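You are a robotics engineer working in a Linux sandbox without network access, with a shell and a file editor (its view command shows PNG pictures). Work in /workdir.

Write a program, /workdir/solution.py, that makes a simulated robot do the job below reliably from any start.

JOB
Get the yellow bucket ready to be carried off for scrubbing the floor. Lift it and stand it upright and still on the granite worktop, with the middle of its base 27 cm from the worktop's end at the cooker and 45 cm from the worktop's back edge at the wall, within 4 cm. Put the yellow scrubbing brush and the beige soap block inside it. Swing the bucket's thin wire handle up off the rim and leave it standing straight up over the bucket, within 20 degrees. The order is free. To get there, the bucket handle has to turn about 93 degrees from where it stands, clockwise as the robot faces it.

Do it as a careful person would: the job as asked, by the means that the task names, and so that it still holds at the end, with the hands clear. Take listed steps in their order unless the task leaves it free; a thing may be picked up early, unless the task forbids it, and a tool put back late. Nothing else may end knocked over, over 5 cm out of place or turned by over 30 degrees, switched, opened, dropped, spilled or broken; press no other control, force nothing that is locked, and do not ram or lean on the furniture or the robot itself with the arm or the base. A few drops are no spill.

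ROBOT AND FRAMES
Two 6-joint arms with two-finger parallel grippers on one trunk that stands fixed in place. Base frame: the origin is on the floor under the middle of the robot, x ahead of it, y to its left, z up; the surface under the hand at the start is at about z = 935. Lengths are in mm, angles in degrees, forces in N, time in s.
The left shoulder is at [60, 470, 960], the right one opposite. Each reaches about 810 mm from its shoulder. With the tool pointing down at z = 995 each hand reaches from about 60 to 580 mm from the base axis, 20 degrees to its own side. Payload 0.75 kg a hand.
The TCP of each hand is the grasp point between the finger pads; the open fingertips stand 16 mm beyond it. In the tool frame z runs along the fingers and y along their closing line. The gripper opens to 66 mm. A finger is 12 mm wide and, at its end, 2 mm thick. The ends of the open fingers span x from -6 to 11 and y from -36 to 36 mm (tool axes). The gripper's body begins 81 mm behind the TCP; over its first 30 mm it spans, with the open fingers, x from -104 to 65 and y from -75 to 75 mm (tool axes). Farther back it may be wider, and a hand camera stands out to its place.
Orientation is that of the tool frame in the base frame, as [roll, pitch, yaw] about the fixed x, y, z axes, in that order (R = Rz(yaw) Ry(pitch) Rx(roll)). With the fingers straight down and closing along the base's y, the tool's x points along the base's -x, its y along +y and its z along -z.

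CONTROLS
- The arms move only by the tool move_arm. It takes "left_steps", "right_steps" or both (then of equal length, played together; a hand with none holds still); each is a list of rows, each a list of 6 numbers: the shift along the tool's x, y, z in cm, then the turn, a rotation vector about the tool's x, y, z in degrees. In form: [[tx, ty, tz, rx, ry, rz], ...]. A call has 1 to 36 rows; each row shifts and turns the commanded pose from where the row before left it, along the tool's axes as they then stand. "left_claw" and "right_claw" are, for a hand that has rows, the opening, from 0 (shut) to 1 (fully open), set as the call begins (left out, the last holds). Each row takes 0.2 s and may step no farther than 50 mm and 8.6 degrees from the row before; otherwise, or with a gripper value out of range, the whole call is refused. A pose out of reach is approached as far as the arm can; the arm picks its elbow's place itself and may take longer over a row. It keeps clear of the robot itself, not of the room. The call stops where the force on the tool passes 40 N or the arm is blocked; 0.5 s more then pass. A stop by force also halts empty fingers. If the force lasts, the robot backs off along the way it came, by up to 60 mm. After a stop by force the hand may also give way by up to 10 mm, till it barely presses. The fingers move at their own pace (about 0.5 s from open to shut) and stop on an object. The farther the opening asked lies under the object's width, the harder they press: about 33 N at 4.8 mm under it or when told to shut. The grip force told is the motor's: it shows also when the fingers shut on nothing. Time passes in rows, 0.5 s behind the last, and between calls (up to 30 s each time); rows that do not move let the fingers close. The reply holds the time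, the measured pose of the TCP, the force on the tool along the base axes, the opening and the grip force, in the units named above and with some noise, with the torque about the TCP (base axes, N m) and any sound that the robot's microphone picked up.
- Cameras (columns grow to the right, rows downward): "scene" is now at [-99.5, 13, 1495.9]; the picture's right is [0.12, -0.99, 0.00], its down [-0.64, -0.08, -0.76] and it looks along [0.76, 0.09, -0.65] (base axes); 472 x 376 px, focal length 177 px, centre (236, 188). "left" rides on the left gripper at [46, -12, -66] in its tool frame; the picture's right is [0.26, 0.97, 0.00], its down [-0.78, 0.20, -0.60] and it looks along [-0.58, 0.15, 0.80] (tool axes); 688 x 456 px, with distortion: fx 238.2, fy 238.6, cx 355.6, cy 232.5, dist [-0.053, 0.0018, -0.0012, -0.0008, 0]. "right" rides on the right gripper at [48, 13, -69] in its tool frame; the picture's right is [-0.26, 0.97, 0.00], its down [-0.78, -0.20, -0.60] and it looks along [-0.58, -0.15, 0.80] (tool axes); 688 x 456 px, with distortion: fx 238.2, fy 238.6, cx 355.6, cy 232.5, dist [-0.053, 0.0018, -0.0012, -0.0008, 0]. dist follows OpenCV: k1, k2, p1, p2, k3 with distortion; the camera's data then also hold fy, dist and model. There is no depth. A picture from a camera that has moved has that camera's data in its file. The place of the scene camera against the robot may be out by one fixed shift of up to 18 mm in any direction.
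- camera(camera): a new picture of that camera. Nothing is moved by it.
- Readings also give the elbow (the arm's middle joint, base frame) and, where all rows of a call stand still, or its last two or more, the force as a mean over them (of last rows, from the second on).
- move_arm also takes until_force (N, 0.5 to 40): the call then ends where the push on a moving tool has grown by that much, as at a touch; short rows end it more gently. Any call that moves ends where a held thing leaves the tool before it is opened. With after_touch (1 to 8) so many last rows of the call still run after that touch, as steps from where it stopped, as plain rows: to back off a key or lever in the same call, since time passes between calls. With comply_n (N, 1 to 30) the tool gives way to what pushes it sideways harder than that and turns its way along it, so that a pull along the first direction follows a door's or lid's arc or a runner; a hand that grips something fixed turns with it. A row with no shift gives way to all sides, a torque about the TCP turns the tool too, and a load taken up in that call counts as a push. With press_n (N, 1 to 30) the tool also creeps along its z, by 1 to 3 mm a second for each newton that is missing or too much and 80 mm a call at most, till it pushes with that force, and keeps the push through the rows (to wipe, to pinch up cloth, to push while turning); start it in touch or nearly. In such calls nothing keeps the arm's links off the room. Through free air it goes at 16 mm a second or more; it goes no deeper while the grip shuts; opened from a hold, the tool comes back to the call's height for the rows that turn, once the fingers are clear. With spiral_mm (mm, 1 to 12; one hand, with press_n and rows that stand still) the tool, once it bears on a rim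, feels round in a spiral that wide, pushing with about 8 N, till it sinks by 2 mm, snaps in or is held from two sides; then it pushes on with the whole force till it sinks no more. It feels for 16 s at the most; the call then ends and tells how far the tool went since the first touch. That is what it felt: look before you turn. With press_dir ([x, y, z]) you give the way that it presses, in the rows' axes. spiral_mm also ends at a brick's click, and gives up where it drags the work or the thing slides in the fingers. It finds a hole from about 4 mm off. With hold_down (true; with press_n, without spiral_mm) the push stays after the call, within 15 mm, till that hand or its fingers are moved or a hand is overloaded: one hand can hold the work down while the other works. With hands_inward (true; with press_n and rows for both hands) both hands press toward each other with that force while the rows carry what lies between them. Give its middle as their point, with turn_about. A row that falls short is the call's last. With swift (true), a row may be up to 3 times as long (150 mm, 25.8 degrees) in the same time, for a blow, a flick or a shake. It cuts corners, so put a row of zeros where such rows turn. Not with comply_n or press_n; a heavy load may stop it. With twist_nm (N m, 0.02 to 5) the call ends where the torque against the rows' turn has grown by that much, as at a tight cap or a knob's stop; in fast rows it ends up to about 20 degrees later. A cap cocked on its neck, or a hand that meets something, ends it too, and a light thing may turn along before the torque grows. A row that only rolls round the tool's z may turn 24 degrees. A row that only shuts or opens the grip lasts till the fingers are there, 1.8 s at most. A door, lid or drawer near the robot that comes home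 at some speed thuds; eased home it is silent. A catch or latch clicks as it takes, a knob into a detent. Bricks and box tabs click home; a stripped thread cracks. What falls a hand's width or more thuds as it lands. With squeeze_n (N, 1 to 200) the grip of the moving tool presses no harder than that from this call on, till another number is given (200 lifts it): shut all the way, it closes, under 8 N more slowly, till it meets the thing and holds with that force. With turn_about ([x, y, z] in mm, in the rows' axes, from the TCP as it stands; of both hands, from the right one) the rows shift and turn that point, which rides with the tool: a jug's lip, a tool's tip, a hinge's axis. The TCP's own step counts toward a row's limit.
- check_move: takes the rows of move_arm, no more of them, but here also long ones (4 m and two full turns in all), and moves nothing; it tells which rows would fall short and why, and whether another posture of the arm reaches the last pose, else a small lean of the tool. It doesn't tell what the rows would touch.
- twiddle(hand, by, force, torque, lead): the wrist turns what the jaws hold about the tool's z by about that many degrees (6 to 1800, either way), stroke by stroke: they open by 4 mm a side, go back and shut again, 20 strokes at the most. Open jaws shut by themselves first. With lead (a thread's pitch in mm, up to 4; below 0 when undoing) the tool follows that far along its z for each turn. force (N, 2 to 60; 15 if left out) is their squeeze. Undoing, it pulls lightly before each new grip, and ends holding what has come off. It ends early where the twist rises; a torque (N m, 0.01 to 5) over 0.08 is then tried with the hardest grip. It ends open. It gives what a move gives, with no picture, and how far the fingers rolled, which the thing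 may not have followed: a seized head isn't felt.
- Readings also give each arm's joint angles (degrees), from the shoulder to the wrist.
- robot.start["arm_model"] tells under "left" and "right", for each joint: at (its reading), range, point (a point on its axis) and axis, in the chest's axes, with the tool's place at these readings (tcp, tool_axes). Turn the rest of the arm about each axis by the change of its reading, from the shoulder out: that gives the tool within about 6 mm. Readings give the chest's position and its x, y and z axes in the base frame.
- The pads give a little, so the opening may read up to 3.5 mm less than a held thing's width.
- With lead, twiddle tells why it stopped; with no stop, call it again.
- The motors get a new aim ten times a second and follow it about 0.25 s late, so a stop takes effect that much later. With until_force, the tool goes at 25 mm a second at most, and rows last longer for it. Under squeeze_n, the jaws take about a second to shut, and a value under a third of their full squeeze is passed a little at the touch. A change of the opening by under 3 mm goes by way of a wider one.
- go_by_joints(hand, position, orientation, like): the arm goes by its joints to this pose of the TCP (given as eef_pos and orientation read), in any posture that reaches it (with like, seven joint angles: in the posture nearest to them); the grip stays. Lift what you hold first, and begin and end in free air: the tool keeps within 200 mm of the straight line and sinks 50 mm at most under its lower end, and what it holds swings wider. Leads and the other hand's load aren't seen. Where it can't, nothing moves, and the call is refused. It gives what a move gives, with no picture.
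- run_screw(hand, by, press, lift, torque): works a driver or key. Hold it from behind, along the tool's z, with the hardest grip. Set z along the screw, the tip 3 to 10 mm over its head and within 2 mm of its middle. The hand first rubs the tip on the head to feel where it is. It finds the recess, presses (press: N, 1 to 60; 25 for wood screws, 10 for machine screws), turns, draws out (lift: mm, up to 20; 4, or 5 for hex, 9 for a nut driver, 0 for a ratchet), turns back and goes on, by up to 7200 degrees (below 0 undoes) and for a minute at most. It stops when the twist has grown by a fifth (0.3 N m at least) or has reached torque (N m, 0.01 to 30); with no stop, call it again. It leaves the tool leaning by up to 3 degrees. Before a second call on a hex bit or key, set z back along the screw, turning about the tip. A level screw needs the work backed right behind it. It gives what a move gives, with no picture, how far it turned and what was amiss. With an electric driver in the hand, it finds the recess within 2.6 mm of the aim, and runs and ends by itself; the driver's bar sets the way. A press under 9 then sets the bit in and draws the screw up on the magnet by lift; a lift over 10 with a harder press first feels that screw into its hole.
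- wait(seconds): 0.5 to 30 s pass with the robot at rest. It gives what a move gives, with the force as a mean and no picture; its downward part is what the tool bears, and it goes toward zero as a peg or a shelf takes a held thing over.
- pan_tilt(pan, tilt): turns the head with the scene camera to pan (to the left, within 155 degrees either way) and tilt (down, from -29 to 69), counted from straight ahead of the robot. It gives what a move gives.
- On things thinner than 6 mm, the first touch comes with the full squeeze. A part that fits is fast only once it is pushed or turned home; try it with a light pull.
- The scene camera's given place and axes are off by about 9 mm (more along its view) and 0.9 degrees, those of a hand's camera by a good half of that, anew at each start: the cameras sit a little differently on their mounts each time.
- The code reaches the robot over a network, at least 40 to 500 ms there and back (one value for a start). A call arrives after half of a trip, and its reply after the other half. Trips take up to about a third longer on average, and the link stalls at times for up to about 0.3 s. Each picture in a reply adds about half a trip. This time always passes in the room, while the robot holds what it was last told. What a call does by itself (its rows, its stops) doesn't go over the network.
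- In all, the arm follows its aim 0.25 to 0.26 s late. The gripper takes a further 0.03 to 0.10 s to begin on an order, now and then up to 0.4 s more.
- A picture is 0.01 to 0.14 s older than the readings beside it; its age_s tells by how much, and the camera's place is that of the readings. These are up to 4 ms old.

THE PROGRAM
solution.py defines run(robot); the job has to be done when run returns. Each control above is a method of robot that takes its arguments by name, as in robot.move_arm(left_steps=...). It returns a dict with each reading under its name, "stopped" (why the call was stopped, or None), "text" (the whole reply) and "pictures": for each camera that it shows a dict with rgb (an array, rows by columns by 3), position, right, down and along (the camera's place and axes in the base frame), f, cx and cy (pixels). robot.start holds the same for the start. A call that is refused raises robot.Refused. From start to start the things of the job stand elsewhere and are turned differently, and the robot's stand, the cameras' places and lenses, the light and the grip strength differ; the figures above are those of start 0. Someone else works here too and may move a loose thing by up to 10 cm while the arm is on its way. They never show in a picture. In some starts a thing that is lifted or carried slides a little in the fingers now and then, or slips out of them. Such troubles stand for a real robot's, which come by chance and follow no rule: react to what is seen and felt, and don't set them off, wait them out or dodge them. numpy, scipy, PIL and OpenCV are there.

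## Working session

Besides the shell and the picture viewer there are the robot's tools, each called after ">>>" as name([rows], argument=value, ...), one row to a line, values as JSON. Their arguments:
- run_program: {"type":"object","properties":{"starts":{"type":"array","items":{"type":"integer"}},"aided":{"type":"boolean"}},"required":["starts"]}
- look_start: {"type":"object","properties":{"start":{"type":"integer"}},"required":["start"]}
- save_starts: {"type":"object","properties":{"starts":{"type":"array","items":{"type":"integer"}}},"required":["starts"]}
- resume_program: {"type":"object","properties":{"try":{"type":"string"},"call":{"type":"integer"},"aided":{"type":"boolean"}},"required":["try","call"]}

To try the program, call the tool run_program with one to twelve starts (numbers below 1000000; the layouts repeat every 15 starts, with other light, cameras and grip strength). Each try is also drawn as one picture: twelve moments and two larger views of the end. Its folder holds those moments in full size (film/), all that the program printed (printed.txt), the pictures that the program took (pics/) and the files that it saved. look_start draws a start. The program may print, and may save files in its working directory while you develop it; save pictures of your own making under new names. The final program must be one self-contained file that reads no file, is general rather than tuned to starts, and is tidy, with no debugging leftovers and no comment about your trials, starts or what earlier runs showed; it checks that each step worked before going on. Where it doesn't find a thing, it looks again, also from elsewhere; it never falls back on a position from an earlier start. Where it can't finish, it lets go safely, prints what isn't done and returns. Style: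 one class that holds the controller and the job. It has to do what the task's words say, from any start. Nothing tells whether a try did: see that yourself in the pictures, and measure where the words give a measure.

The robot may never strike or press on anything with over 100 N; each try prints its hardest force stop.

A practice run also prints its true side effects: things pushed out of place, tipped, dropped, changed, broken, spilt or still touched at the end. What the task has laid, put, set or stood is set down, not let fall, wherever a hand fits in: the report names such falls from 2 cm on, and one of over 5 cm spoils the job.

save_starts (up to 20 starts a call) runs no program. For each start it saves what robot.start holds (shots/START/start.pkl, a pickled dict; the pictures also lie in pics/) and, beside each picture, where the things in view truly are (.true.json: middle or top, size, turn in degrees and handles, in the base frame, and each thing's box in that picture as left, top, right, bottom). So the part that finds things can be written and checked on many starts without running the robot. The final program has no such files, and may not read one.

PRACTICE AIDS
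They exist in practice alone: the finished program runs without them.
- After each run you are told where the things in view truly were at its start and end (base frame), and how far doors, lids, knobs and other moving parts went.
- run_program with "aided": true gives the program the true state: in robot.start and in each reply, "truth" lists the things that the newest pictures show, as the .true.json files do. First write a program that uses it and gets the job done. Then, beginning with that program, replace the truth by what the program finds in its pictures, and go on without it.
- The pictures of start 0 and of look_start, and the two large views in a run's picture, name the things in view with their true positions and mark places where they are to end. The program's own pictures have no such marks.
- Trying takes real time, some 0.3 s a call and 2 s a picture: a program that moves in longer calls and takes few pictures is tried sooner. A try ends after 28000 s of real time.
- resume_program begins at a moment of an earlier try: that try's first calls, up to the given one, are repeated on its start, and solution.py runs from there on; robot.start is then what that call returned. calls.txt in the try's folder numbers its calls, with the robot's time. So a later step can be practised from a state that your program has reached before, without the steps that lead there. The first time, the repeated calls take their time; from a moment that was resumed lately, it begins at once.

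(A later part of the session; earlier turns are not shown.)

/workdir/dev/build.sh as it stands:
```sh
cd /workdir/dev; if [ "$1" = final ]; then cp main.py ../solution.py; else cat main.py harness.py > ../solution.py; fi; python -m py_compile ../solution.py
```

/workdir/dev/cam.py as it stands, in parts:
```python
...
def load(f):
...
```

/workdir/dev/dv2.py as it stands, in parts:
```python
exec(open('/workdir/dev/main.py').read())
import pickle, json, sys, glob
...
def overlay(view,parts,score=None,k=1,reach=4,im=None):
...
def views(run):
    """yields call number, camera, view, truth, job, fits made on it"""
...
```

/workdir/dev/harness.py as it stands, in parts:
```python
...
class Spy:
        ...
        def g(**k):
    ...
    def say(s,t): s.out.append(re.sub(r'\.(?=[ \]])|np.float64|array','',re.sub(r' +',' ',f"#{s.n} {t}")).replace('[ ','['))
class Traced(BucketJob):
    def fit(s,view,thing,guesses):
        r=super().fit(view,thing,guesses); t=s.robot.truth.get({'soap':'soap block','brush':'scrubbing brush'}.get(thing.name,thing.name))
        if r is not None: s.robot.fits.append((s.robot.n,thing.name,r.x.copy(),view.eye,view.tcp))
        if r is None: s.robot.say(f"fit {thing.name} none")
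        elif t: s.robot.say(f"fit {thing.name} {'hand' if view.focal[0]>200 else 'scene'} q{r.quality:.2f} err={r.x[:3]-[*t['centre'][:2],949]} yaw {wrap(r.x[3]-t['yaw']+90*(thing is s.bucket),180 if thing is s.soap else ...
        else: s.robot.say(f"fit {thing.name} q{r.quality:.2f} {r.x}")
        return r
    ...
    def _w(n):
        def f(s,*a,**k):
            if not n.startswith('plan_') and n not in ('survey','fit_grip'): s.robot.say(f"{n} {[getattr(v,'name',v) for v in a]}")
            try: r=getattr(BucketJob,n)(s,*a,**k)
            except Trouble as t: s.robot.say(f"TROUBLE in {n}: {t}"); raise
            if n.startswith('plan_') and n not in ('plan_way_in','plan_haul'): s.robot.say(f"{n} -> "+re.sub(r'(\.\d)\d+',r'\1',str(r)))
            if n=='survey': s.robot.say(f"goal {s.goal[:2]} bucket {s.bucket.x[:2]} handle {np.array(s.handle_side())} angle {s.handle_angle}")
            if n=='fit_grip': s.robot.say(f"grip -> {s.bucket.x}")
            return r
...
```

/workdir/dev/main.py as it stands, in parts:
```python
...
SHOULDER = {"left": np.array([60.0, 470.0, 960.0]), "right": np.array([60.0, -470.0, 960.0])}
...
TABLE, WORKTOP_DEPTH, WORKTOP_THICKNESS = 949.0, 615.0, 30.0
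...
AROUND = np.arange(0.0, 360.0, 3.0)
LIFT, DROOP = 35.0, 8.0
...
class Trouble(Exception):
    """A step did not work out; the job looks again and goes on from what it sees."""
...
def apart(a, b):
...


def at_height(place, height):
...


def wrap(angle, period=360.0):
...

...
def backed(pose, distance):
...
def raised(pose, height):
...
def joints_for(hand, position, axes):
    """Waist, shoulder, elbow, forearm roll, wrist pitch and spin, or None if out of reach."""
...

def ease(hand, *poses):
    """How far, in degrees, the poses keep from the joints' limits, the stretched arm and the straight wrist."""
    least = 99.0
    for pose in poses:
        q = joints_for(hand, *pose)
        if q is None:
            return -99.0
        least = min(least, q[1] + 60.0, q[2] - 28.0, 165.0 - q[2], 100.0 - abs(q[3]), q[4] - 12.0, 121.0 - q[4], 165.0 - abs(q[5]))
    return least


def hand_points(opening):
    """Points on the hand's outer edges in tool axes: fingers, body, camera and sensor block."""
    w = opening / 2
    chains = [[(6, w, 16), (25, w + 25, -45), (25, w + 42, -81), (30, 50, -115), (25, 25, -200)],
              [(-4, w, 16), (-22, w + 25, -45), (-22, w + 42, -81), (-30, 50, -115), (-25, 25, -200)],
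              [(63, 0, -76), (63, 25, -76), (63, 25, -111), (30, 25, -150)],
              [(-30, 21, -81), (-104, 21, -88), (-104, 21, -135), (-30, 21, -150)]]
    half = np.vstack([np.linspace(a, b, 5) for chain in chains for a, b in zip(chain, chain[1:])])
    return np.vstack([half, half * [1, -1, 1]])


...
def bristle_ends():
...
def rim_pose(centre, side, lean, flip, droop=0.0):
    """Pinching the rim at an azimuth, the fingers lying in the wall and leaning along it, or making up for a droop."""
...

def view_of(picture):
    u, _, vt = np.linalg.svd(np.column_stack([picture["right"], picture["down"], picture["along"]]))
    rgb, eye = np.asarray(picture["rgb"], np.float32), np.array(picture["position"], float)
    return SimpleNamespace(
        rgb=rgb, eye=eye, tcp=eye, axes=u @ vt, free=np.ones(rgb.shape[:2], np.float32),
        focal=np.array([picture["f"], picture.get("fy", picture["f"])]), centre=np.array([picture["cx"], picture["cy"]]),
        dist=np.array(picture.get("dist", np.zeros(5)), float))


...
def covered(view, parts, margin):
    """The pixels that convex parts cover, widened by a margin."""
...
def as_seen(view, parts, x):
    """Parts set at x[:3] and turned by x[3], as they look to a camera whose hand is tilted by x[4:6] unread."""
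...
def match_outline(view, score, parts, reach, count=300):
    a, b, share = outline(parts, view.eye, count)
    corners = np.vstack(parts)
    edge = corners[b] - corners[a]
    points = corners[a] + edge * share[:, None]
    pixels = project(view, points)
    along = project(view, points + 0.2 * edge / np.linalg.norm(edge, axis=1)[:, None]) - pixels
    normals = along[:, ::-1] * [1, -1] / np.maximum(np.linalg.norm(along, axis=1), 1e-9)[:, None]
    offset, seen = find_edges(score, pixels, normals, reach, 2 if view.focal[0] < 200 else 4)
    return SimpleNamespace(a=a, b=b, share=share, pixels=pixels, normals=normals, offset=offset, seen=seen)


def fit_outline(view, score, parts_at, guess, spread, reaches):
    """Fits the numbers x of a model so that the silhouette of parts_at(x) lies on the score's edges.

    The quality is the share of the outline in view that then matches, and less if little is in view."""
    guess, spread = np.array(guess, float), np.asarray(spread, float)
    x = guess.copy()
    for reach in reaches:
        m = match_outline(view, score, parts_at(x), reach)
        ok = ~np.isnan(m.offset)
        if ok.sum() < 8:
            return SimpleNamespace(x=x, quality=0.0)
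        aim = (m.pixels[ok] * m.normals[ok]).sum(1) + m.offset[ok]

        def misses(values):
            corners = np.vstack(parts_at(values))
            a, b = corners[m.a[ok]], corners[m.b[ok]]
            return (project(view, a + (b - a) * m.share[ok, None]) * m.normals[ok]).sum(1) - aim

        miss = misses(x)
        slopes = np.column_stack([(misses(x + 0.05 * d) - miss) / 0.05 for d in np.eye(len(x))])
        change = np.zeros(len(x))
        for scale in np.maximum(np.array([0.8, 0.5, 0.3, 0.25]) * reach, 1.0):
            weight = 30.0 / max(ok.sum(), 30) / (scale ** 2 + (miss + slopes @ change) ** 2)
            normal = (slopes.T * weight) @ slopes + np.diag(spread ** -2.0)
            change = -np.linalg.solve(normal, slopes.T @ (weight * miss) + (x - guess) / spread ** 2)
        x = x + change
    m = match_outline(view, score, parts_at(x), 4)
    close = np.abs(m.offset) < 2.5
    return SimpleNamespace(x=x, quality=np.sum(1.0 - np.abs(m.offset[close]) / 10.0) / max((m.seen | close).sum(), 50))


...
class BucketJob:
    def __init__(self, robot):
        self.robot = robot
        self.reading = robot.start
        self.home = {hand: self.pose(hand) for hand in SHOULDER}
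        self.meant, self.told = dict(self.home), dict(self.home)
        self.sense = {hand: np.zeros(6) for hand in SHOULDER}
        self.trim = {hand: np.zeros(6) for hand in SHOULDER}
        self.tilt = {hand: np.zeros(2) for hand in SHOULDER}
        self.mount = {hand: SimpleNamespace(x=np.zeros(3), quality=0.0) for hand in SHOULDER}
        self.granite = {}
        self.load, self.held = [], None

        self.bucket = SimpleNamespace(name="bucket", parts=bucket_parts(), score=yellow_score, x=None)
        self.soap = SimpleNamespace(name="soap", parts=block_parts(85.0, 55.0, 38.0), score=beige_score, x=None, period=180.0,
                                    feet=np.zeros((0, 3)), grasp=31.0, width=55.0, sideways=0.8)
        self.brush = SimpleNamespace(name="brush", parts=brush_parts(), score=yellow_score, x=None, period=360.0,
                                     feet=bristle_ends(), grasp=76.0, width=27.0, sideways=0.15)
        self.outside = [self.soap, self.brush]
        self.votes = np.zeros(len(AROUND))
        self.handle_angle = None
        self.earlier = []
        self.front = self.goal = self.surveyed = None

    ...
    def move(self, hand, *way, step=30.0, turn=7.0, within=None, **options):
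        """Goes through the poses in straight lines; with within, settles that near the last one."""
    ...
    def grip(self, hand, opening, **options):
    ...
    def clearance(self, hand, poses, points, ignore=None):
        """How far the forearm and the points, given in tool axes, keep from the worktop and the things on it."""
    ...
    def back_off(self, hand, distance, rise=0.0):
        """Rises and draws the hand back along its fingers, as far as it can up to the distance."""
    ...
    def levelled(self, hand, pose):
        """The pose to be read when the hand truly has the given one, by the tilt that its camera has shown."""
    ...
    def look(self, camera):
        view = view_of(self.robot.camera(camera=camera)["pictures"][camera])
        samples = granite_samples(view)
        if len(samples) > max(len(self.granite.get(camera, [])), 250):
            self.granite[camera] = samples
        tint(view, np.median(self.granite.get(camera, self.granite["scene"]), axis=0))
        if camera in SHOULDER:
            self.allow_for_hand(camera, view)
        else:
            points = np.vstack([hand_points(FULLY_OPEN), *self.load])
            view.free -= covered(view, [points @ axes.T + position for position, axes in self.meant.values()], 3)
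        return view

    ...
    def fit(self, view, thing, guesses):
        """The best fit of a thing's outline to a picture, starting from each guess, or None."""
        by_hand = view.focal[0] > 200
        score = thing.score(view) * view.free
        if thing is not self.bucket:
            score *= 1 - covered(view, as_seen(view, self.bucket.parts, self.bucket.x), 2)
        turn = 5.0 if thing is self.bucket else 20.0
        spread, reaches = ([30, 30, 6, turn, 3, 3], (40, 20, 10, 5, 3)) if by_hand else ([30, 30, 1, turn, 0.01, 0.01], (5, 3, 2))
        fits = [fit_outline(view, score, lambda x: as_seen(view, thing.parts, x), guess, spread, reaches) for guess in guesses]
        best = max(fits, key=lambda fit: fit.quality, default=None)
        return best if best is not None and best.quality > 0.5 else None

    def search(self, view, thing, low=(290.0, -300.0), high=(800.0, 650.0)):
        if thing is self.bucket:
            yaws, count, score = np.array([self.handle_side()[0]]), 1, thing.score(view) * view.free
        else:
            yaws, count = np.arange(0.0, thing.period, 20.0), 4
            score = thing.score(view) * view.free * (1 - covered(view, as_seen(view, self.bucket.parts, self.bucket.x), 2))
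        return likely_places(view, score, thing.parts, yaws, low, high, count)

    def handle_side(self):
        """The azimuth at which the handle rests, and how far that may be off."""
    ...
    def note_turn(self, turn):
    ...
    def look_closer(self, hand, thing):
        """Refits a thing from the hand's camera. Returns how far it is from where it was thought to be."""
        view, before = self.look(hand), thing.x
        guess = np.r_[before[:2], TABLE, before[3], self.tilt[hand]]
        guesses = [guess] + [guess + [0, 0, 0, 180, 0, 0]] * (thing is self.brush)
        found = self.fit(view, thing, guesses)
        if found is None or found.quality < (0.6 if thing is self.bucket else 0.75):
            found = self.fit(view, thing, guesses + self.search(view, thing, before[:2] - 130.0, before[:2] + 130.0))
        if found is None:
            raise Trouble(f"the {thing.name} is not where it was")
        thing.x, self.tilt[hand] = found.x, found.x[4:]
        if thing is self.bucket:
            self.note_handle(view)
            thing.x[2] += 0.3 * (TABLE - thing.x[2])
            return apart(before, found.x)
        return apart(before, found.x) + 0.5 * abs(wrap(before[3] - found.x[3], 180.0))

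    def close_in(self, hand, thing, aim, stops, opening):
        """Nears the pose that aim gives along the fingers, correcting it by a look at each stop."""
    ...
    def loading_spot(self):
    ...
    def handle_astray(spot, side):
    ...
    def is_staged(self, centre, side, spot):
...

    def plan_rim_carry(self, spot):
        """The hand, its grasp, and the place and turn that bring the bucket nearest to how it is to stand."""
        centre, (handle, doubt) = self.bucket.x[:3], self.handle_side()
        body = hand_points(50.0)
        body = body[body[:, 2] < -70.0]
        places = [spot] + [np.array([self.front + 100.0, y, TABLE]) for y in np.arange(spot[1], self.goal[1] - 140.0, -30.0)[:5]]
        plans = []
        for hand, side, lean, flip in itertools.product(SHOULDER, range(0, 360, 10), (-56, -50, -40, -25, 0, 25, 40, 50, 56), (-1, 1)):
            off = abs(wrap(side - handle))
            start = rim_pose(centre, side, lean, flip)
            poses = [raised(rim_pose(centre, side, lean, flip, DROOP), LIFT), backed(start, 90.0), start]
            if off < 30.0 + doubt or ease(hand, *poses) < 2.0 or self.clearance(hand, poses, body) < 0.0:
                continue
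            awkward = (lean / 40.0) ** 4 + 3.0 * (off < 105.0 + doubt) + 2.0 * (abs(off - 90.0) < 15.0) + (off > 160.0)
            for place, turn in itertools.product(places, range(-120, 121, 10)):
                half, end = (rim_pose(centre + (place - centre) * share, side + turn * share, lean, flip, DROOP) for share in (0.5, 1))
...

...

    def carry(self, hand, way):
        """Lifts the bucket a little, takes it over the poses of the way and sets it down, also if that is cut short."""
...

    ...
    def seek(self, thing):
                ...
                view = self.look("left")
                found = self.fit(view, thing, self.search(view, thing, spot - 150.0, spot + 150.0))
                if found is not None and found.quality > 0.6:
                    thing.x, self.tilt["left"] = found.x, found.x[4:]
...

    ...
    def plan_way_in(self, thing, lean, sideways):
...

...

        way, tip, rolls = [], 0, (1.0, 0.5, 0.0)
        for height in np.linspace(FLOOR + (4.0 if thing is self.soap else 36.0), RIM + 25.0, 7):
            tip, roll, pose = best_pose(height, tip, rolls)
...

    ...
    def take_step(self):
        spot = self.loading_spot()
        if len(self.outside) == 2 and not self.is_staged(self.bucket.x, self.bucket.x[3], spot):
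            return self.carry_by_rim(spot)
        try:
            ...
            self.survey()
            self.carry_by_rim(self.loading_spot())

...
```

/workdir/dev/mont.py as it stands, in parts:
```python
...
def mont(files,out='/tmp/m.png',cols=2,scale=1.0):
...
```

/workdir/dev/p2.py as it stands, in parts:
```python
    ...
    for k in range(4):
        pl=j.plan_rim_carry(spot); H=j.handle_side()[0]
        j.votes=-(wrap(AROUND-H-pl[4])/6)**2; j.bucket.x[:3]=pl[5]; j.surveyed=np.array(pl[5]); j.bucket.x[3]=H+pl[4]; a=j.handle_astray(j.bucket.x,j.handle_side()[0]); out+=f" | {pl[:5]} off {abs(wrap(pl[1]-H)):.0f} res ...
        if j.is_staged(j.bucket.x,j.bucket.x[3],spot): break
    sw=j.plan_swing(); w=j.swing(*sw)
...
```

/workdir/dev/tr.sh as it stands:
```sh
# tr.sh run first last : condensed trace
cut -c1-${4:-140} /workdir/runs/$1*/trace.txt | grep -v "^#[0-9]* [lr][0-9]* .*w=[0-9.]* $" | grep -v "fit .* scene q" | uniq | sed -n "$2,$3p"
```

```bash
cd /workdir/dev && cat > g2.py <<'EOF'
exec(open('dv2.py').read())
np.set_printoptions(precision=0)
c=np.array([478,-121,949.]); p=np.array([420,80,949.])
for s in np.linspace(0,1,6): print(joints_for('right',*raised(rim_pose(c+(p-c)*s,120+90*s,-50,-1,8),35)))
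c=np.array([470,12,949.]); p=np.array([444,93,949.])
for s in np.linspace(0,1,6): print(joints_for('left',*raised(rim_pose(c+(p-c)*s,110-80*s,-50,-1,8),35)))
st=pickle.load(open('../shots/0/start.pkl','rb')); print([j['range'] for j in st['arm_model']['left']['joints']] if 'joints' in st['arm_model']['left'] else st['arm_model']['left'])
print([round(pickle.load(open(f'../shots/{i}/start.pkl','rb'))['pictures']['scene']['f']) for i in range(15)])
EOF
python g2.py; bash tr.sh 012_start3 63 92 | cut -c1-110; ls ../runs/012_start3/pics | grep left.png | sed -n 8,20p | tr '\n' ' '
```

```text
[  60.   23.   49.  -34.   69. -156.]
[  61.   16.   60.  -23.   58. -170.]
[ 59.  12.  65.  -5.  51. 167.]
[ 56.  12.  65.  16.  53. 141.]
[ 52.  17.  58.  32.  64. 120.]
[ 49.  30.  38.  43.  82. 108.]
[-59.  19.  54.  46.  83.  98.]
[-51.  10.  68.  36.  65. 113.]
[-42.   7.  72.  18.  52. 138.]
[-34.   9.  69.  -6.  50. 169.]
[ -27.   16.   60.  -26.   59. -166.]
[ -23.   27.   43.  -38.   75. -152.]
{'at': [-0.1, -19.23, 0.0, 90.8, 0.06, 108.91, -0.26], 'range': [[-175.0, 175.0], [-104.0, 70.0], [0.0, 0.0], [2.0, 178.0], [-175.0, 175.0], [-105.0, 126.0], [-175.0, 175.0]], 'point': [[60.0, 470.0, -48.0], [60.0, 470.0, 0.0], [60.0, 470.0, 0.0], [17.4, 469.9, 302.9], [207.2, 470.3, 366.1], [302.0, 470.4, 397.7], [301.2, 470.3, 293.0]], 'axis': [[0.0, 0.0, -1.0], [-0.0018, 1.0, 0.0], [0.0, 0.0, 0.0], [-0.0018, 1.0, 0.0], [-0.9487, -0.0017, -0.3162], [-0.0015, 1.0, -0.0009], [0.0083, 0.0009, 1.0]], 'slides': [False, False, False, False, False, False, False], 'tcp': [300.4, 470.2, 198.0], 'tool_axes': [[-1.0, 0.0023, 0.0075], [0.0023, 1.0, -0.001], [-0.0075, -0.0009, -1.0]]}
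[177, 177, 192, 222, 203, 196, 198, 179, 229, 196, 211, 238, 227, 236, 186]
#69 fit soap hand q0.83 err=[0 0 -2] yaw -1 tilt [1 -3]
#71 fit soap hand q0.81 err=[-0 1 -2] yaw -0 tilt [1 -2]
#73 fit soap hand q0.59 err=[-1 1 -1] yaw -1 tilt [1 -1]
#75 l5 [368 265 1025] e=[0 0 -3] w=52.6 S[374,265,1015]y-163t0
#76 l31 [424 91 1219] e=[-2 -1 -3] w=52.6 S[427,86,1199]y136t1
#77 fit bucket hand q0.95 err=[-8 -2 0] yaw -4 tilt [-0 0]
#78 l4 [432 87 1182] e=[-1 1 -5] w=52.6 S[434,83,1162]y136t6
#79 l2 [433 85 1188] e=[1 -1 0] w=52.6 S[435,81,1167]y136t5
#80 l21 [451 67 1002] e=[-0 -0 -1] w=52.6 S[451,67,981]y135t15
#81 l4 [450 68 1001] e=[-1 1 -1] w=66.0 S[450,68,971]y136t0
#84 fit bucket hand q0.95 err=[-8 -2 0] yaw -2 tilt [-0 0]
#84 fit brush hand q0.94 err=[-20 -15 -0] yaw 1 tilt [-1 0]
#84 goal [493 51] bucket [441 66] handle [93 4] angle None
#84 stow ['brush']
#86 fit bucket hand q0.81 err=[-3 3 6] yaw -1 tilt [1 -1]
#88 fit brush hand q0.79 err=[4 3 6] yaw -2 tilt [3 -3]
#88 plan_pick -> ((375.7), 15, 0)
#90 fit brush hand q0.68 err=[16 6 5] yaw -2 tilt [4 -8]
#92 fit brush hand q0.75 err=[39 13 1] yaw 179 tilt [5 -11]
#94 TROUBLE in stow: the brush has been moved
#96 fit bucket hand q0.95 err=[-7 -1 0] yaw -3 tilt [-0 0]
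#96 fit brush hand q0.94 err=[-8 -7 -0] yaw 1 tilt [-0 -0]
#96 goal [493 51] bucket [442 67] handle [93 3] angle None
#96 stow ['brush']
#98 fit bucket hand q0.79 err=[-0 5 7] yaw -4 tilt [2 -2]
#100 fit brush hand q0.79 err=[5 3 5] yaw -3 tilt [2 -3]
#100 plan_pick -> ((375.4), 15, 0)
#102 fit brush hand q0.70 err=[16 5 6] yaw -2 tilt [4 -8]
#104 fit brush hand q0.79 err=[40 13 2] yaw 179 tilt [5 -12]
#106 TROUBLE in stow: the brush has been moved
108_left.png 110_left.png 112_left.png 115_left.png 121_left.png 123_left.png 125_left.png 128_left.png 134_left.png 136_left.png 138_left.png 142_left.png 148_left.png 
```

```bash
cd /workdir/dev && cat > h2.py <<'EOF'
exec(open('dv2.py').read())
run,name,calls=sys.argv[1],sys.argv[2],[int(a) for a in sys.argv[3:]]
ims=[]
for n,c,v,T,j,F in views(run):
    if n in calls:
        th=getattr(j,name); x=F.get(name); sc=th.score(v)*v.free
        im=overlay(v,as_seen(v,th.parts,x),sc) if x is not None else v.rgb.astype(np.uint8)
        ims.append((im,np.dstack([((sc+1)*127).astype(np.uint8)]*3)))
    if n>=max(calls): break
mont([a[0][:340,130:580] for a in ims]+[a[1][:340,130:580] for a in ims],cols=len(ims))
EOF
python h2.py 012_start3 brush 88 90 92
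```

```text
(no output)
```

View /tmp/m.png

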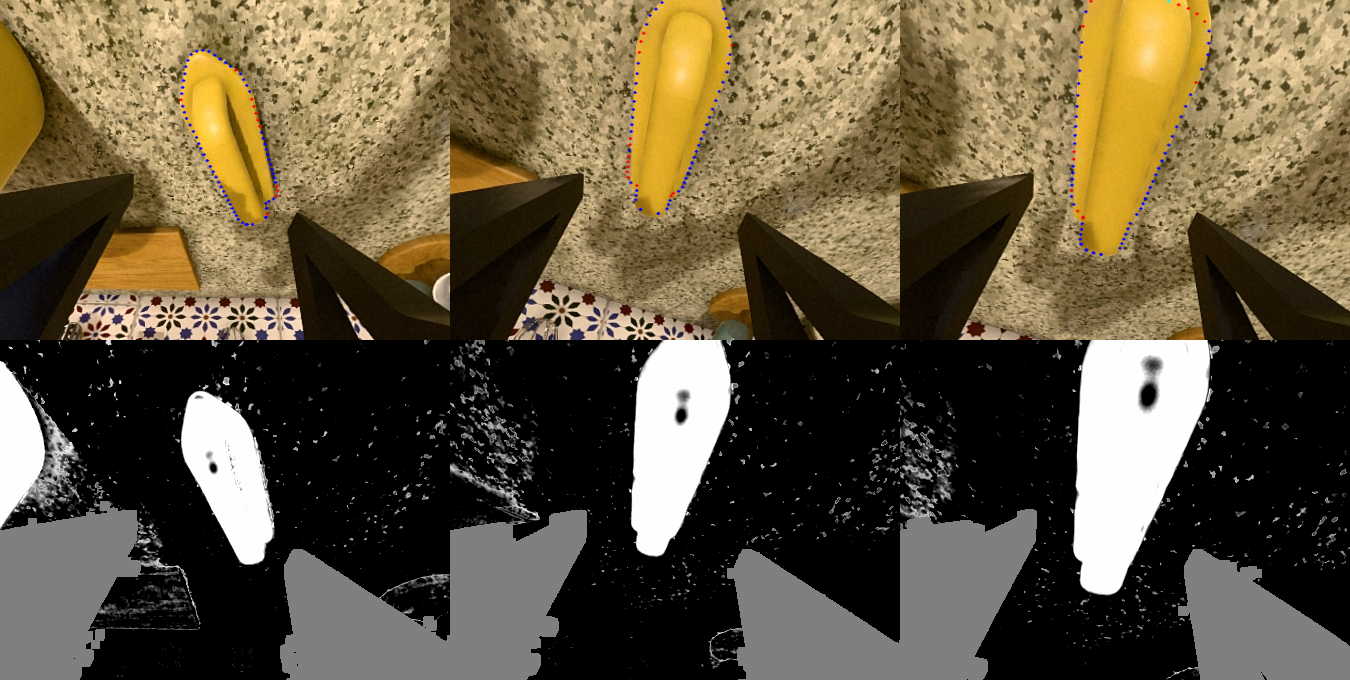

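```bash
cd /workdir/dev && cat > ed.py <<'EOF'
s=open('/workdir/dev/main.py').read()
def rep(a,b):
    global s
    assert s.count(a)>=1,a
    s=s.replace(a,b)
def cut(a,b,new):
    global s
    i=s.index(a); j=s.index(b,i); s=s[:i]+new+s[j:]
def save(): open('/workdir/dev/main.py','w').write(s)
EOF
python - <<'EOF'
exec(open('ed.py').read())
rep("def view_of(picture):","def view_of(picture, by_hand):")
rep("rgb=rgb, eye=eye, tcp=eye,","rgb=rgb, by_hand=by_hand, eye=eye, tcp=eye,")
rep('["pictures"][camera])','["pictures"][camera], camera in SHOULDER)')
rep("2 if view.focal[0] < 200 else 4","4 if view.by_hand else 2")
rep("        if camera in SHOULDER:\n","        if view.by_hand:\n")
cut('def ease(','def hand_points','''def ease(hand, *poses):
    """How far, in degrees, a run of poses keeps from the joints' limits, the stretched arm and the straight wrist."""
    least, spin = 99.0, None
    for pose in poses:
        q = joints_for(hand, *pose)
        if q is None or spin is not None and abs(q[5] - spin) > 180.0:
            return -99.0
        spin = q[5]
        least = min(least, q[1] + 60.0, q[2] - 28.0, 165.0 - q[2], 100.0 - abs(q[3]), q[4] - 12.0, 119.0 - q[4], 165.0 - abs(spin))
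    return least


''')
rep('''    x = guess.copy()
    for reach in reaches:''','''    x = guess.copy()
    grain = max(1.0, 0.9 * view.focal[0] / np.linalg.norm(np.vstack(parts_at(x)).mean(0) - view.eye))
    for reach in reaches:''')
rep("* reach, 1.0):","* reach, grain):")
rep('''    m = match_outline(view, score, parts_at(x), 4)
    close = np.abs(m.offset) < 2.5
    return SimpleNamespace(x=x, quality=np.sum(1.0 - np.abs(m.offset[close]) / 10.0)''','''    m = match_outline(view, score, parts_at(x), 4)
    close = np.abs(m.offset) < 1.5 + grain
    return SimpleNamespace(x=x, quality=np.sum(1.0 - np.abs(m.offset[close]) / grain / 10.0)''')
cut('        by_hand = view.focal[0] > 200','        fits = [fit','''        score = thing.score(view) * view.free
        if thing is not self.bucket:
            score *= 1 - covered(view, as_seen(view, self.bucket.parts, self.bucket.x), 2)
        spread, reaches = (thing.spread, (40, 20, 10, 5, 3)) if view.by_hand else ([30, 30, 1, thing.spread[3], 0.01, 0.01], (5, 3, 2))
''')
rep("score=yellow_score, x=None)","score=yellow_score, x=None,\n                                      spread=[30, 30, 5, 5, 3, 3])")
rep("feet=np.zeros((0, 3)), grasp=31.0,","spread=[20, 20, 3, 20, 1.2, 1.2], feet=np.zeros((0, 3)), grasp=27.0,")
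rep("feet=bristle_ends(), grasp=76.0,","spread=[20, 20, 2, 20, 0.6, 0.6], feet=bristle_ends(), grasp=76.0,")
rep("(4.0 if thing is self.soap else 36.0)","(8.0 if thing is self.soap else 36.0)")
rep('''        guesses = [guess] + [guess + [0, 0, 0, 180, 0, 0]] * (thing is self.brush)
        found = self.fit(view, thing, guesses)
''','''        found = self.fit(view, thing, [guess])
''')
rep("self.fit(view, thing, guesses + self.search(view, thing, before[:2] - 130.0, before[:2] + 130.0))","self.fit(view, thing, [guess] + self.search(view, thing, before[:2] - 130.0, before[:2] + 130.0))")
rep('''                found = self.fit(view, thing, self.search(view, thing, spot - 150.0, spot + 150.0))
''','''                guesses = self.search(view, thing, spot - 150.0, spot + 150.0)
                found = self.fit(view, thing, [np.r_[guess[:4], self.tilt["left"]] for guess in guesses])
''')
rep("yaws, count = np.arange(0.0, thing.period, 20.0), 4","yaws, count = np.arange(0.0, thing.period, 20.0), 5")
cut('    def plan_rim_carry','    def carry(self','''    def rim_grasps(self):
        """The grasps on the rim that a hand can make, each with how awkward it is."""
        centre, (handle, doubt) = self.bucket.x, self.handle_side()
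        body = hand_points(56.0)
        body = body[body[:, 2] < -70.0]
        grasps = []
        for hand, side, lean, flip in itertools.product(SHOULDER, range(0, 360, 10), (-56, -50, -40, -25, 0, 25, 40, 50, 56), (-1, 1)):
            off, pose = abs(wrap(side - handle)), rim_pose(centre, side, lean, flip)
            poses = [backed(pose, 90.0), pose, raised(rim_pose(centre, side, lean, flip, DROOP), LIFT)]
            if off > 30.0 + doubt and ease(hand, *poses) > 4.0 and self.clearance(hand, poses, body) > 0.0:
                awkward = (lean / 40.0) ** 4 + 2.0 * (off < 105.0 + doubt) + 2.0 * (abs(off - 90.0) < 15.0) + (off > 160.0)
                grasps.append((awkward, hand, (side, lean, flip)))
        return grasps

    def plan_rim_carry(self, spot, grasps, margin):
        """The hand, its grasp, the turn and the way that bring the bucket nearest to how it is to stand."""
        centre, handle = self.bucket.x[:3], self.handle_side()[0]
        places = [spot] + [np.array([self.front + 100.0, y, TABLE]) for y in np.arange(spot[1], self.goal[1] - 140.0, -30.0)[:5]]
        ends = [(abs(turn) / 40.0 + max(self.handle_astray(place, handle + turn) - 30.0, 0.0) / 6.0 + apart(place, spot) / 8.0
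                 + 6.0 * (not self.is_staged(place, handle + turn, spot)), at_height(place - self.surveyed, 0.0), turn)
                for place in places for turn in range(-120, 121, 10)]
        for (_, hand, grasp), (_, shift, turn) in sorted(itertools.product(grasps, ends), key=lambda pair: pair[0][0] + pair[1][0]):
            def pose_at(share):
                return self.levelled(hand, rim_pose(centre + shift * share, grasp[0] + turn * share, *grasp[1:], DROOP))

            if ease(hand, raised(pose_at(1.0), LIFT)) > margin:
                way = [pose_at(share) for share in np.linspace(0.0, 1.0, 9)]
                if ease(hand, *[raised(pose, LIFT) for pose in way], way[-1], backed(way[-1], 60.0)) > margin:
                    return hand, grasp, turn, way
        raise Trouble("no hand can carry the bucket by its rim")

    def carry_by_rim(self):
        spot = self.loading_spot()
        hand, grasp, _, _ = self.plan_rim_carry(spot, self.rim_grasps(), 4.0)
        try:
            self.close_in(hand, self.bucket, lambda: rim_pose(self.bucket.x, *grasp), (90.0, 50.0), 56.0)
            if abs(wrap(grasp[0] - self.handle_side()[0])) < 25.0:
                raise Trouble("the handle's grip lies where the rim was to be taken")
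            _, _, turn, way = self.plan_rim_carry(spot, [(0.0, hand, grasp)], -4.0)
            pose = self.levelled(hand, rim_pose(self.bucket.x, *grasp))
            self.move(hand, backed(pose, 50.0), pose, step=12.0, within=3.0)
            if self.grip(hand, 0.0) < 2.0:
                raise Trouble("the fingers missed the rim")
            self.carry(hand, way)
            self.note_turn(turn)
        finally:
            self.grip(hand, 56.0)
            self.back_off(hand, 70.0, 20.0)

''')
rep('''        spot = self.loading_spot()
        if len(self.outside) == 2 and not self.is_staged(self.bucket.x, self.bucket.x[3], spot):
            return self.carry_by_rim(spot)''','''        if len(self.outside) == 2 and not self.is_staged(self.bucket.x, self.bucket.x[3], self.loading_spot()):
            return self.carry_by_rim()''')
rep("self.carry_by_rim(self.loading_spot())","self.carry_by_rim()")
save()
h=open('harness.py').read()
h=h.replace("view.focal[0]>200","view.by_hand").replace("str(r)))","str(r[:3])))")
open('harness.py','w').write(h)
EOF
python - <<'EOF'
p=open('p2.py').read()
i=p.index("        pl=j.plan"); k=p.index("        if j.is_staged")
p=p[:i]+'''        t=time.time(); hand,g,turn,way=j.plan_rim_carry(spot,j.rim_grasps(),4.0); H=j.handle_side()[0]; t=time.time()-t
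        place=j.bucket.x[:3]+way[-1][0]-rim_pose(j.bucket.x,g[0]+turn,*g[1:],DROOP)[0]
        j.votes=-(wrap(AROUND-H-turn)/6)**2; j.bucket.x[:3]=place; j.surveyed=place; j.bucket.x[3]=H+turn; a=j.handle_astray(place,H+turn); out+=f" | {hand} {g} {turn} off {abs(wrap(g[0]-H)):.0f} rest {apart(spot,place):.0f} a {a:.0f} {t:.1f}s"
'''+p[k:]
open('p2.py','w').write(p)
EOF
python p2.py; bash build.sh
```

```text
0 H [89.  8.] d 506 | right (240, 50, 1) 30 off 151 rest 30 a 15 0.2s swing (0, -1) 31
1 H [-179.    5.] d 522 | right (290, 40, -1) -30 off 109 rest 0 a 24 0.1s swing (0, 1) 39
2 H [-161.    8.] d 493 | left (80, -50, -1) 0 off 119 rest 0 a 63 0.1s swing (10, 1) 23
3 H [-16.  28.] d 541 | right (130, -40, 1) 80 off 146 rest 30 a 67 0.2s | left (180, 40, -1) 40 off 116 rest 0 a 29 0.1s swing (0, -1) 31
4 H [-12.  27.] d 540 | right (140, -40, 1) 70 off 152 rest 30 a 74 0.2s | left (170, 40, -1) 50 off 112 rest 0 a 26 0.1s swing (0, -1) 33
5 H [-84.  10.] d 537 | left (90, -40, 1) -50 off 174 rest 0 a 95 0.2s | left (110, -40, 1) -70 off 116 rest 0 a 25 0.1s swing (0, -1) 19
6 H [-13.  26.] d 491 | right (130, -40, 1) 80 off 143 rest 0 a 64 0.2s swing (-10, -1) 23
7 H [-5. 30.] d 494 | left (150, 40, -1) 90 off 154 rest 0 a 46 0.2s swing (0, -1) 30
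8 H [-8. 28.] d 521 | right (150, -40, 1) 60 off 158 rest 30 a 79 0.2s | left (170, 40, -1) 50 off 118 rest 0 a 31 0.1s swing (0, -1) 36
9 H [-101.    7.] d 539 | right (210, -50, -1) -20 off 49 rest 0 a 103 0.2s | left (120, -40, 1) -80 off 119 rest 0 a 23 0.1s swing (0, -1) 22
10 H [114.  28.] d 521 | right (250, 40, -1) 0 off 136 rest 0 a 14 0.1s swing (0, -1) 30
11 H [-178.    6.] d 525 | right (300, 40, -1) -30 off 118 rest 0 a 26 0.1s swing (0, -1) 17
12 H [-84.  11.] d 492 | left (170, 50, 1) -40 off 106 rest 0 a 106 0.2s | left (120, -25, 1) -80 off 116 rest 0 a 26 0.2s swing (0, -1) 15
13 H [98.  7.] d 491 | right (250, 50, 1) 20 off 152 rest 0 a 14 0.2s swing (0, -1) 30
14 H [-11.  30.] d 516 | right (140, -40, 1) 70 off 151 rest 30 a 72 0.2s | left (170, 25, -1) 40 off 111 rest 0 a 35 0.2s swing (0, -1) 35
```

>>> run_program(starts=[3,9,2,4], aided=true)

```text
start 3: the program ran to its end; ended at 85 s after 47 calls; force stops 1, the hardest at 45 N; side effects: pail tipped; jabon01 is still touched; picture: runs/013_start3/film.png
truly, at the start (base frame, mm): bucket middle [479.0, -122.0, 1055.0], turned 91.0 degrees; far worktop top [510.0, 170.0, 949.0], turned -90.0 degrees; scrubbing brush middle [527.0, 330.0, 991.0], turned -162.0 degrees; soap block middle [373.0, 265.0, 968.0], turned -164.0 degrees; front left burner knob middle [318.0, -473.0, 832.0], turned to 0.0 degrees (shut 0.0, open 180.0); back left burner knob middle [318.0, -545.0, 832.0], turned to 0.0 degrees (shut 0.0, open 180.0); oven dial middle [318.0, -340.0, 832.0], turned to 0.0 degrees (shut 0.0, open 240.0); middle burner knob middle [318.0, -618.0, 832.0], turned to 0.0 degrees (shut 0.0, open 180.0); cooker glass lid middle [542.0, -675.0, 940.0],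 turned to -0.0 degrees (shut 0.0, open 90.0); oven light button middle [323.0, -750.0, 850.0], slid to -0.0 (shut 0.0, open 3.0)
truly, at the end (base frame, mm): bucket middle [417.0, 286.0, 1047.0], turned -102.0 degrees; far worktop top [510.0, 170.0, 949.0], turned -90.0 degrees; scrubbing brush middle [539.0, 369.0, 991.0], turned 174.0 degrees; soap block middle [300.0, 471.0, 1151.0], turned -177.0 degrees; bucket handle middle [313.0, 308.0, 958.0], turned to 90.4 degrees (shut 93.0, open -93.0); front left burner knob middle [318.0, -473.0, 832.0], turned to 0.0 degrees (shut 0.0, open 180.0); back left burner knob middle [318.0, -545.0, 832.0], turned to 0.0 degrees (shut 0.0, open 180.0); oven dial middle [318.0, -340.0, 832.0], turned to 0.0 degrees (shut 0.0, open 240.0); middle burner knob middle [318.0, -618.0, 832.0], turned to 0.0 degrees (shut 0.0, open 180.0); cooker glass lid middle [542.0, -675.0, 940.0], turned to -0.0 degrees (shut 0.0, open 90.0); oven light button middle [323.0, -750.0, 850.0], slid to -0.0 (shut 0.0, open 3.0)
truly, parts that move: front left burner knob turns from 0 (shut) to 180 (open) degrees: 0 at the start, 0 to 0 on the way, 0 at the end; back left burner knob turns from 0 (shut) to 180 (open) degrees: 0 at the start, 0 to 0 on the way, 0 at the end; oven dial turns from 0 (shut) to 240 (open) degrees: 0 at the start, 0 to 0 on the way, 0 at the end; middle burner knob turns from 0 (shut) to 180 (open) degrees: 0 at the start, 0 to 0 on the way, 0 at the end; cooker glass lid turns from 0 (shut) to 90 (open) degrees: -0 at the start, -0 to -0 on the way, -0 at the end; oven light button slides from 0 (shut) to 3 (open) mm: -0 at the start, -0 to -0 on the way, -0 at the end; bucket handle turns from 93 (shut) to -93 (open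) degrees: 93 at the start, 90.4 to 93 on the way, 90.4 at the end; top green drawer slides from 0 (shut) to 390 (open) mm: 0 at the start, 0 to 0 on the way, 0 at the end
Trying again: stopped in row 3 (left hand): the force on the tool passed its limit at 45 N (the readings are from after the stop); the commanded pose is now the measured one
Trying again: the bucket is not to be seen
Trying again: the bucket is not to be seen
Trying again: the bucket is not to be seen
Trying again: the bucket is not to be seen
Trying again: the bucket is not to be seen
Trying again: the bucket is not to be seen
Trying again: the bucket is not to be seen
Trying again: the bucket is not to be seen
Trying again: the bucket is not to be seen
Trying again: the bucket is not to be seen
Trying again: the bucket is not to be seen
Not done: the soap is not in the bucket; the brush is not in the bucket; the handle does not stand upright; the bucket is not at its place
 B[417,286,1047]y-102t80 S[300,471,1151]y-177t47 R[539,369,991]y174t0 H90

start 9: the program ran to its end; ended at 341 s after 206 calls; force stops 0; side effects: none; picture: runs/013_start9/film.png
truly, at the start (base frame, mm): bucket middle [464.0, -80.0, 1055.0], turned -8.0 degrees; far worktop top [510.0, 170.0, 949.0], turned -90.0 degrees; scrubbing brush middle [660.0, 317.0, 991.0], turned -172.0 degrees; soap block middle [441.0, 295.0, 968.0], turned -79.0 degrees; bucket handle middle [449.0, -185.0, 1139.0], turned to 93.0 degrees (shut 93.0, open -93.0); front left burner knob middle [318.0, -473.0, 832.0], turned to 0.0 degrees (shut 0.0, open 180.0); back left burner knob middle [318.0, -545.0, 832.0], turned to 0.0 degrees (shut 0.0, open 180.0); oven dial middle [318.0, -340.0, 832.0], turned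 to 0.0 degrees (shut 0.0, open 240.0); middle burner knob middle [318.0, -618.0, 832.0], turned to 0.0 degrees (shut 0.0, open 180.0); cooker glass lid middle [542.0, -675.0, 940.0], turned to -0.0 degrees (shut 0.0, open 90.0); oven light button middle [323.0, -750.0, 850.0], slid to -0.0 (shut 0.0, open 3.0)
truly, at the end (base frame, mm): bucket middle [445.0, 166.0, 1055.0], turned 14.0 degrees; scrubbing brush middle [446.0, 167.0, 1032.0], turned -126.0 degrees; bucket handle middle [419.0, 269.0, 1139.0], turned to -93.0 degrees (shut 93.0, open -93.0); front left burner knob middle [318.0, -473.0, 832.0], turned to 0.0 degrees (shut 0.0, open 180.0); back left burner knob middle [318.0, -545.0, 832.0], turned to 0.0 degrees (shut 0.0, open 180.0); oven dial middle [318.0, -340.0, 832.0], turned to 0.0 degrees (shut 0.0, open 240.0); middle burner knob middle [318.0, -618.0, 832.0], turned to 0.0 degrees (shut 0.0, open 180.0); cooker glass lid middle [542.0, -675.0, 940.0], turned to -0.0 degrees (shut 0.0, open 90.0); oven light button middle [323.0, -750.0, 850.0], slid to -0.0 (shut 0.0, open 3.0)
truly, parts that move: bucket handle turns from 93 (shut) to -93 (open) degrees: 93 at the start, -93 to 93 on the way, -93 at the end; front left burner knob turns from 0 (shut) to 180 (open) degrees: 0 at the start, 0 to 0 on the way, 0 at the end; back left burner knob turns from 0 (shut) to 180 (open) degrees: 0 at the start, 0 to 0 on the way, 0 at the end; oven dial turns from 0 (shut) to 240 (open) degrees: 0 at the start, 0 to 0 on the way, 0 at the end; middle burner knob turns from 0 (shut) to 180 (open) degrees: 0 at the start, 0 to 0 on the way, 0 at the end; cooker glass lid turns from 0 (shut) to 90 (open) degrees: -0 at the start, -0 to -0 on the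 way, -0 at the end; oven light button slides from 0 (shut) to 3 (open) mm: -0 at the start, -0 to -0 on the way, -0 at the end; top green drawer slides from 0 (shut) to 390 (open) mm: 0 at the start, 0 to 0 on the way, 0 at the end
Trying again: the brush has been moved
Trying again: stopped in row 5 (left hand): the held thing left the tool; the commanded pose is now the measured one
Trying again: the brush has been moved
Trying again: the brush has been moved
Trying again: the brush has been moved
Trying again: the brush has been moved
Trying again: the fingers missed the handle's grip
Not done: the handle does not stand upright; the bucket is not at its place
 B[445,166,1055]y14t0 S[444,80,971]y-43t0 R[446,167,1032]y-126t0 H-93

start 2: the program ran to its end; ended at 409 s after 199 calls; force stops 0; side effects: none; picture: runs/013_start2/film.png
truly, at the start (base frame, mm): bucket middle [523.0, -45.0, 1055.0], turned -74.0 degrees; far worktop top [510.0, 170.0, 949.0], turned -90.0 degrees; scrubbing brush middle [579.0, 289.0, 991.0], turned -34.0 degrees; soap block middle [386.0, 355.0, 968.0], turned 180.0 degrees; bucket handle middle [421.0, -74.0, 1139.0], turned to 93.0 degrees (shut 93.0, open -93.0); front left burner knob middle [318.0, -473.0, 832.0], turned to 0.0 degrees (shut 0.0, open 180.0); back left burner knob middle [318.0, -545.0, 832.0], turned to 0.0 degrees (shut 0.0, open 180.0); oven dial middle [318.0, -340.0, 832.0], turned to 0.0 degrees (shut 0.0, open 240.0); middle burner knob middle [318.0, -618.0, 832.0], turned to 0.0 degrees (shut 0.0, open 180.0); cooker glass lid middle [542.0, -675.0, 940.0], turned to -0.0 degrees (shut 0.0, open 90.0); oven light button middle [323.0, -750.0, 850.0], slid to -0.0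 (shut 0.0, open 3.0)
truly, at the end (base frame, mm): bucket middle [432.0, 108.0, 1055.0], turned -71.0 degrees; scrubbing brush middle [431.0, 100.0, 1032.0], turned -19.0 degrees; bucket handle middle [533.0, 142.0, 1139.0], turned to -93.0 degrees (shut 93.0, open -93.0); front left burner knob middle [318.0, -473.0, 832.0], turned to 0.0 degrees (shut 0.0, open 180.0); back left burner knob middle [318.0, -545.0, 832.0], turned to 0.0 degrees (shut 0.0, open 180.0); oven dial middle [318.0, -340.0, 832.0], turned to 0.0 degrees (shut 0.0, open 240.0); middle burner knob middle [318.0, -618.0, 832.0], turned to 0.0 degrees (shut 0.0, open 180.0); cooker glass lid middle [542.0, -675.0, 940.0], turned to -0.0 degrees (shut 0.0, open 90.0); oven light button middle [323.0, -750.0, 850.0], slid to -0.0 (shut 0.0, open 3.0)
truly, parts that move: bucket handle turns from 93 (shut) to -93 (open) degrees: 93 at the start, -93 to 93 on the way, -93 at the end; front left burner knob turns from 0 (shut) to 180 (open) degrees: 0 at the start, 0 to 0 on the way, 0 at the end; back left burner knob turns from 0 (shut) to 180 (open) degrees: 0 at the start, 0 to 0 on the way, 0 at the end; oven dial turns from 0 (shut) to 240 (open) degrees: 0 at the start, 0 to 0 on the way, 0 at the end; middle burner knob turns from 0 (shut) to 180 (open) degrees: 0 at the start, 0 to 0 on the way, 0 at the end; cooker glass lid turns from 0 (shut) to 90 (open) degrees: -0 at the start, -0 to -0 on the way, -0 at the end; oven light button slides from 0 (shut) to 3 (open) mm: -0 at the start, -0 to -0 on the way, -0 at the end; top green drawer slides from 0 (shut) to 390 (open) mm: 0 at the start, 0 to 0 on the way, 0 at the end
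Trying again: no hand can carry the bucket by its rim
Trying again: the brush has been moved
Trying again: the fingers missed the handle's grip
Trying again: the bucket is not where it was
Trying again: the fingers missed the handle's grip
Trying again: the fingers missed the handle's grip
Not done: the handle does not stand upright; the bucket is not at its place
 B[432,108,1055]y-71t0 S[426,97,971]y134t0 R[431,100,1032]y-19t0 H-93

start 4: the program ran to its end; ended at 342 s after 176 calls; force stops 0; side effects: none; picture: runs/013_start4/film.png
truly, at the start (base frame, mm): bucket middle [503.0, -98.0, 1055.0], turned 80.0 degrees; far worktop top [510.0, 170.0, 949.0], turned -90.0 degrees; scrubbing brush middle [652.0, 336.0, 991.0], turned 25.0 degrees; soap block middle [483.0, 268.0, 968.0], turned -42.0 degrees; front left burner knob middle [318.0, -473.0, 832.0], turned to 0.0 degrees (shut 0.0, open 180.0); back left burner knob middle [318.0, -545.0, 832.0], turned to 0.0 degrees (shut 0.0, open 180.0); oven dial middle [318.0, -340.0, 832.0], turned to 0.0 degrees (shut 0.0, open 240.0); middle burner knob middle [318.0, -618.0, 832.0], turned to 0.0 degrees (shut 0.0, open 180.0); cooker glass lid middle [542.0, -675.0, 940.0], turned to -0.0 degrees (shut 0.0, open 90.0); oven light button middle [323.0, -750.0, 850.0], slid to -0.0 (shut 0.0, open 3.0)
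truly, at the end (base frame, mm): bucket middle [433.0, 86.0, 1055.0], turned -165.0 degrees; scrubbing brush middle [652.0, 336.0, 991.0], turned 25.0 degrees; bucket handle middle [405.0, 188.0, 1139.0], turned to 93.0 degrees (shut 93.0, open -93.0); front left burner knob middle [318.0, -473.0, 832.0], turned to 0.0 degrees (shut 0.0, open 180.0); back left burner knob middle [318.0, -545.0, 832.0], turned to 0.0 degrees (shut 0.0, open 180.0); oven dial middle [318.0, -340.0, 832.0], turned to 0.0 degrees (shut 0.0, open 240.0); middle burner knob middle [318.0, -618.0, 832.0], turned to 0.0 degrees (shut 0.0, open 180.0); cooker glass lid middle [542.0, -675.0, 940.0], turned to -0.0 degrees (shut 0.0, open 90.0); oven light button middle [323.0, -750.0, 850.0], slid to -0.0 (shut 0.0, open 3.0)
truly, parts that move: front left burner knob turns from 0 (shut) to 180 (open) degrees: 0 at the start, 0 to 0 on the way, 0 at the end; back left burner knob turns from 0 (shut) to 180 (open) degrees: 0 at the start, 0 to 0 on the way, 0 at the end; oven dial turns from 0 (shut) to 240 (open) degrees: 0 at the start, 0 to 0 on the way, 0 at the end; middle burner knob turns from 0 (shut) to 180 (open) degrees: 0 at the start, 0 to 0 on the way, 0 at the end; cooker glass lid turns from 0 (shut) to 90 (open) degrees: -0 at the start, -0 to -0 on the way, -0 at the end; oven light button slides from 0 (shut) to 3 (open) mm: -0 at the start, -0 to -0 on the way, -0 at the end; bucket handle turns from 93 (shut) to -93 (open) degrees: 93 at the start, 93 to 93 on the way, 93 at the end; top green drawer slides from 0 (shut) to 390 (open) mm: 0 at the start, 0 to 0 on the way, 0 at the end
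Trying again: the brush has been moved
Trying again: the brush has been moved
Trying again: the brush is not where it was
Trying again: the brush is not where it was
Trying again: the brush is not where it was
Trying again: the brush has been moved
Trying again: the brush is not where it was
Trying again: the brush has been moved
Trying again: the brush has been moved
Not done: the brush is not in the bucket; the handle does not stand upright; the bucket is not at its place
 B[433,86,1055]y-165t0 S[429,96,971]y-46t0 R[652,336,991]y25t0 H93
```

```bash
cd /workdir/dev; grep -n "stow" ../runs/013_start3/trace.txt | head -1; grep -A32 -m1 "stow" ../runs/013_start3/trace.txt | grep -v "scene q" | cut -c1-150; python mont.py 3 0.6 $(ls ../runs/013_start3/film/*.png | sed -n 5,10p)
```

```text
27:#19 stow ['soap']
#19 stow ['soap']
#20 l25 [392 128 1221] e=[-3 -0 0] w=66.0 H93
#21 fit bucket hand q0.84 err=[-3 3 6] yaw -3 tilt [1 -1]
#22 l17 [343 284 1135] e=[2 -2 1] w=66.0 
#23 fit soap hand q0.95 err=[2 -4 -1] yaw -2 tilt [1 -1]
#23 plan_pick -> ((14.4), 45, 0)
#24 l14 [316 246 1033] e=[-1 -0 -0] w=66.0 
#25 fit soap hand q0.78 err=[-0 2 -2] yaw -0 tilt [1 -2]
#26 l5 [345 259 1000] e=[0 -0 1] w=66.0 
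#27 fit soap hand q0.71 err=[-1 2 -2] yaw -0 tilt [1 -3]
#27 fit soap hand q0.72 err=[-1 2 -2] yaw 0 tilt [1 -2]
#28 l4 [366 266 973] e=[-0 1 -0] w=66.0 
#29 fit soap hand q0.88 err=[-2 2 -1] yaw 1 tilt [0 -2]
#30 l4 [366 266 972] e=[-0 1 -1] w=52.6 S[373,266,968]y-164t0
#31 l5 [367 266 1020] e=[1 1 -4] w=52.6 S[373,265,1015]y-163t0
#32 l33 [426 97 1223] e=[-0 -0 -2] w=52.6 B[451,74,1055]y-180t0 S[429,93,1212]y136t11
#34 l33 [370 273 1044] e=[4 8 21] w=52.6 B[412,266,1044]y-84t81 S[376,273,1040]y-165t2 R[539,369,991]y175t0
#35 l7 [375 272 1048] e=[9 7 74] w=52.6 stopped in row 3 (left hand): the force on the tool passed its limit aB[413,265,1044]y-84t80 S[382,271,1044]y-
#35 TROUBLE in stow: stopped in row 3 (left hand): the force on the tool passed its limit at 45 N (the readings are from after the stop); the commande
#36 l25 [302 469 1158] e=[2 -1 -1] w=52.6 B[417,286,1047]y-102t80 S[300,470,1151]y-177t47 H90
#37 fit bucket none
#37 TROUBLE in survey: the bucket is not to be seen
#38 fit bucket none
#38 TROUBLE in survey: the bucket is not to be seen
#39 fit bucket none
#39 TROUBLE in survey: the bucket is not to be seen
#40 fit bucket none
#40 TROUBLE in survey: the bucket is not to be seen
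#41 fit bucket none
#41 TROUBLE in survey: the bucket is not to be seen
#42 fit bucket none
#42 TROUBLE in survey: the bucket is not to be seen
```

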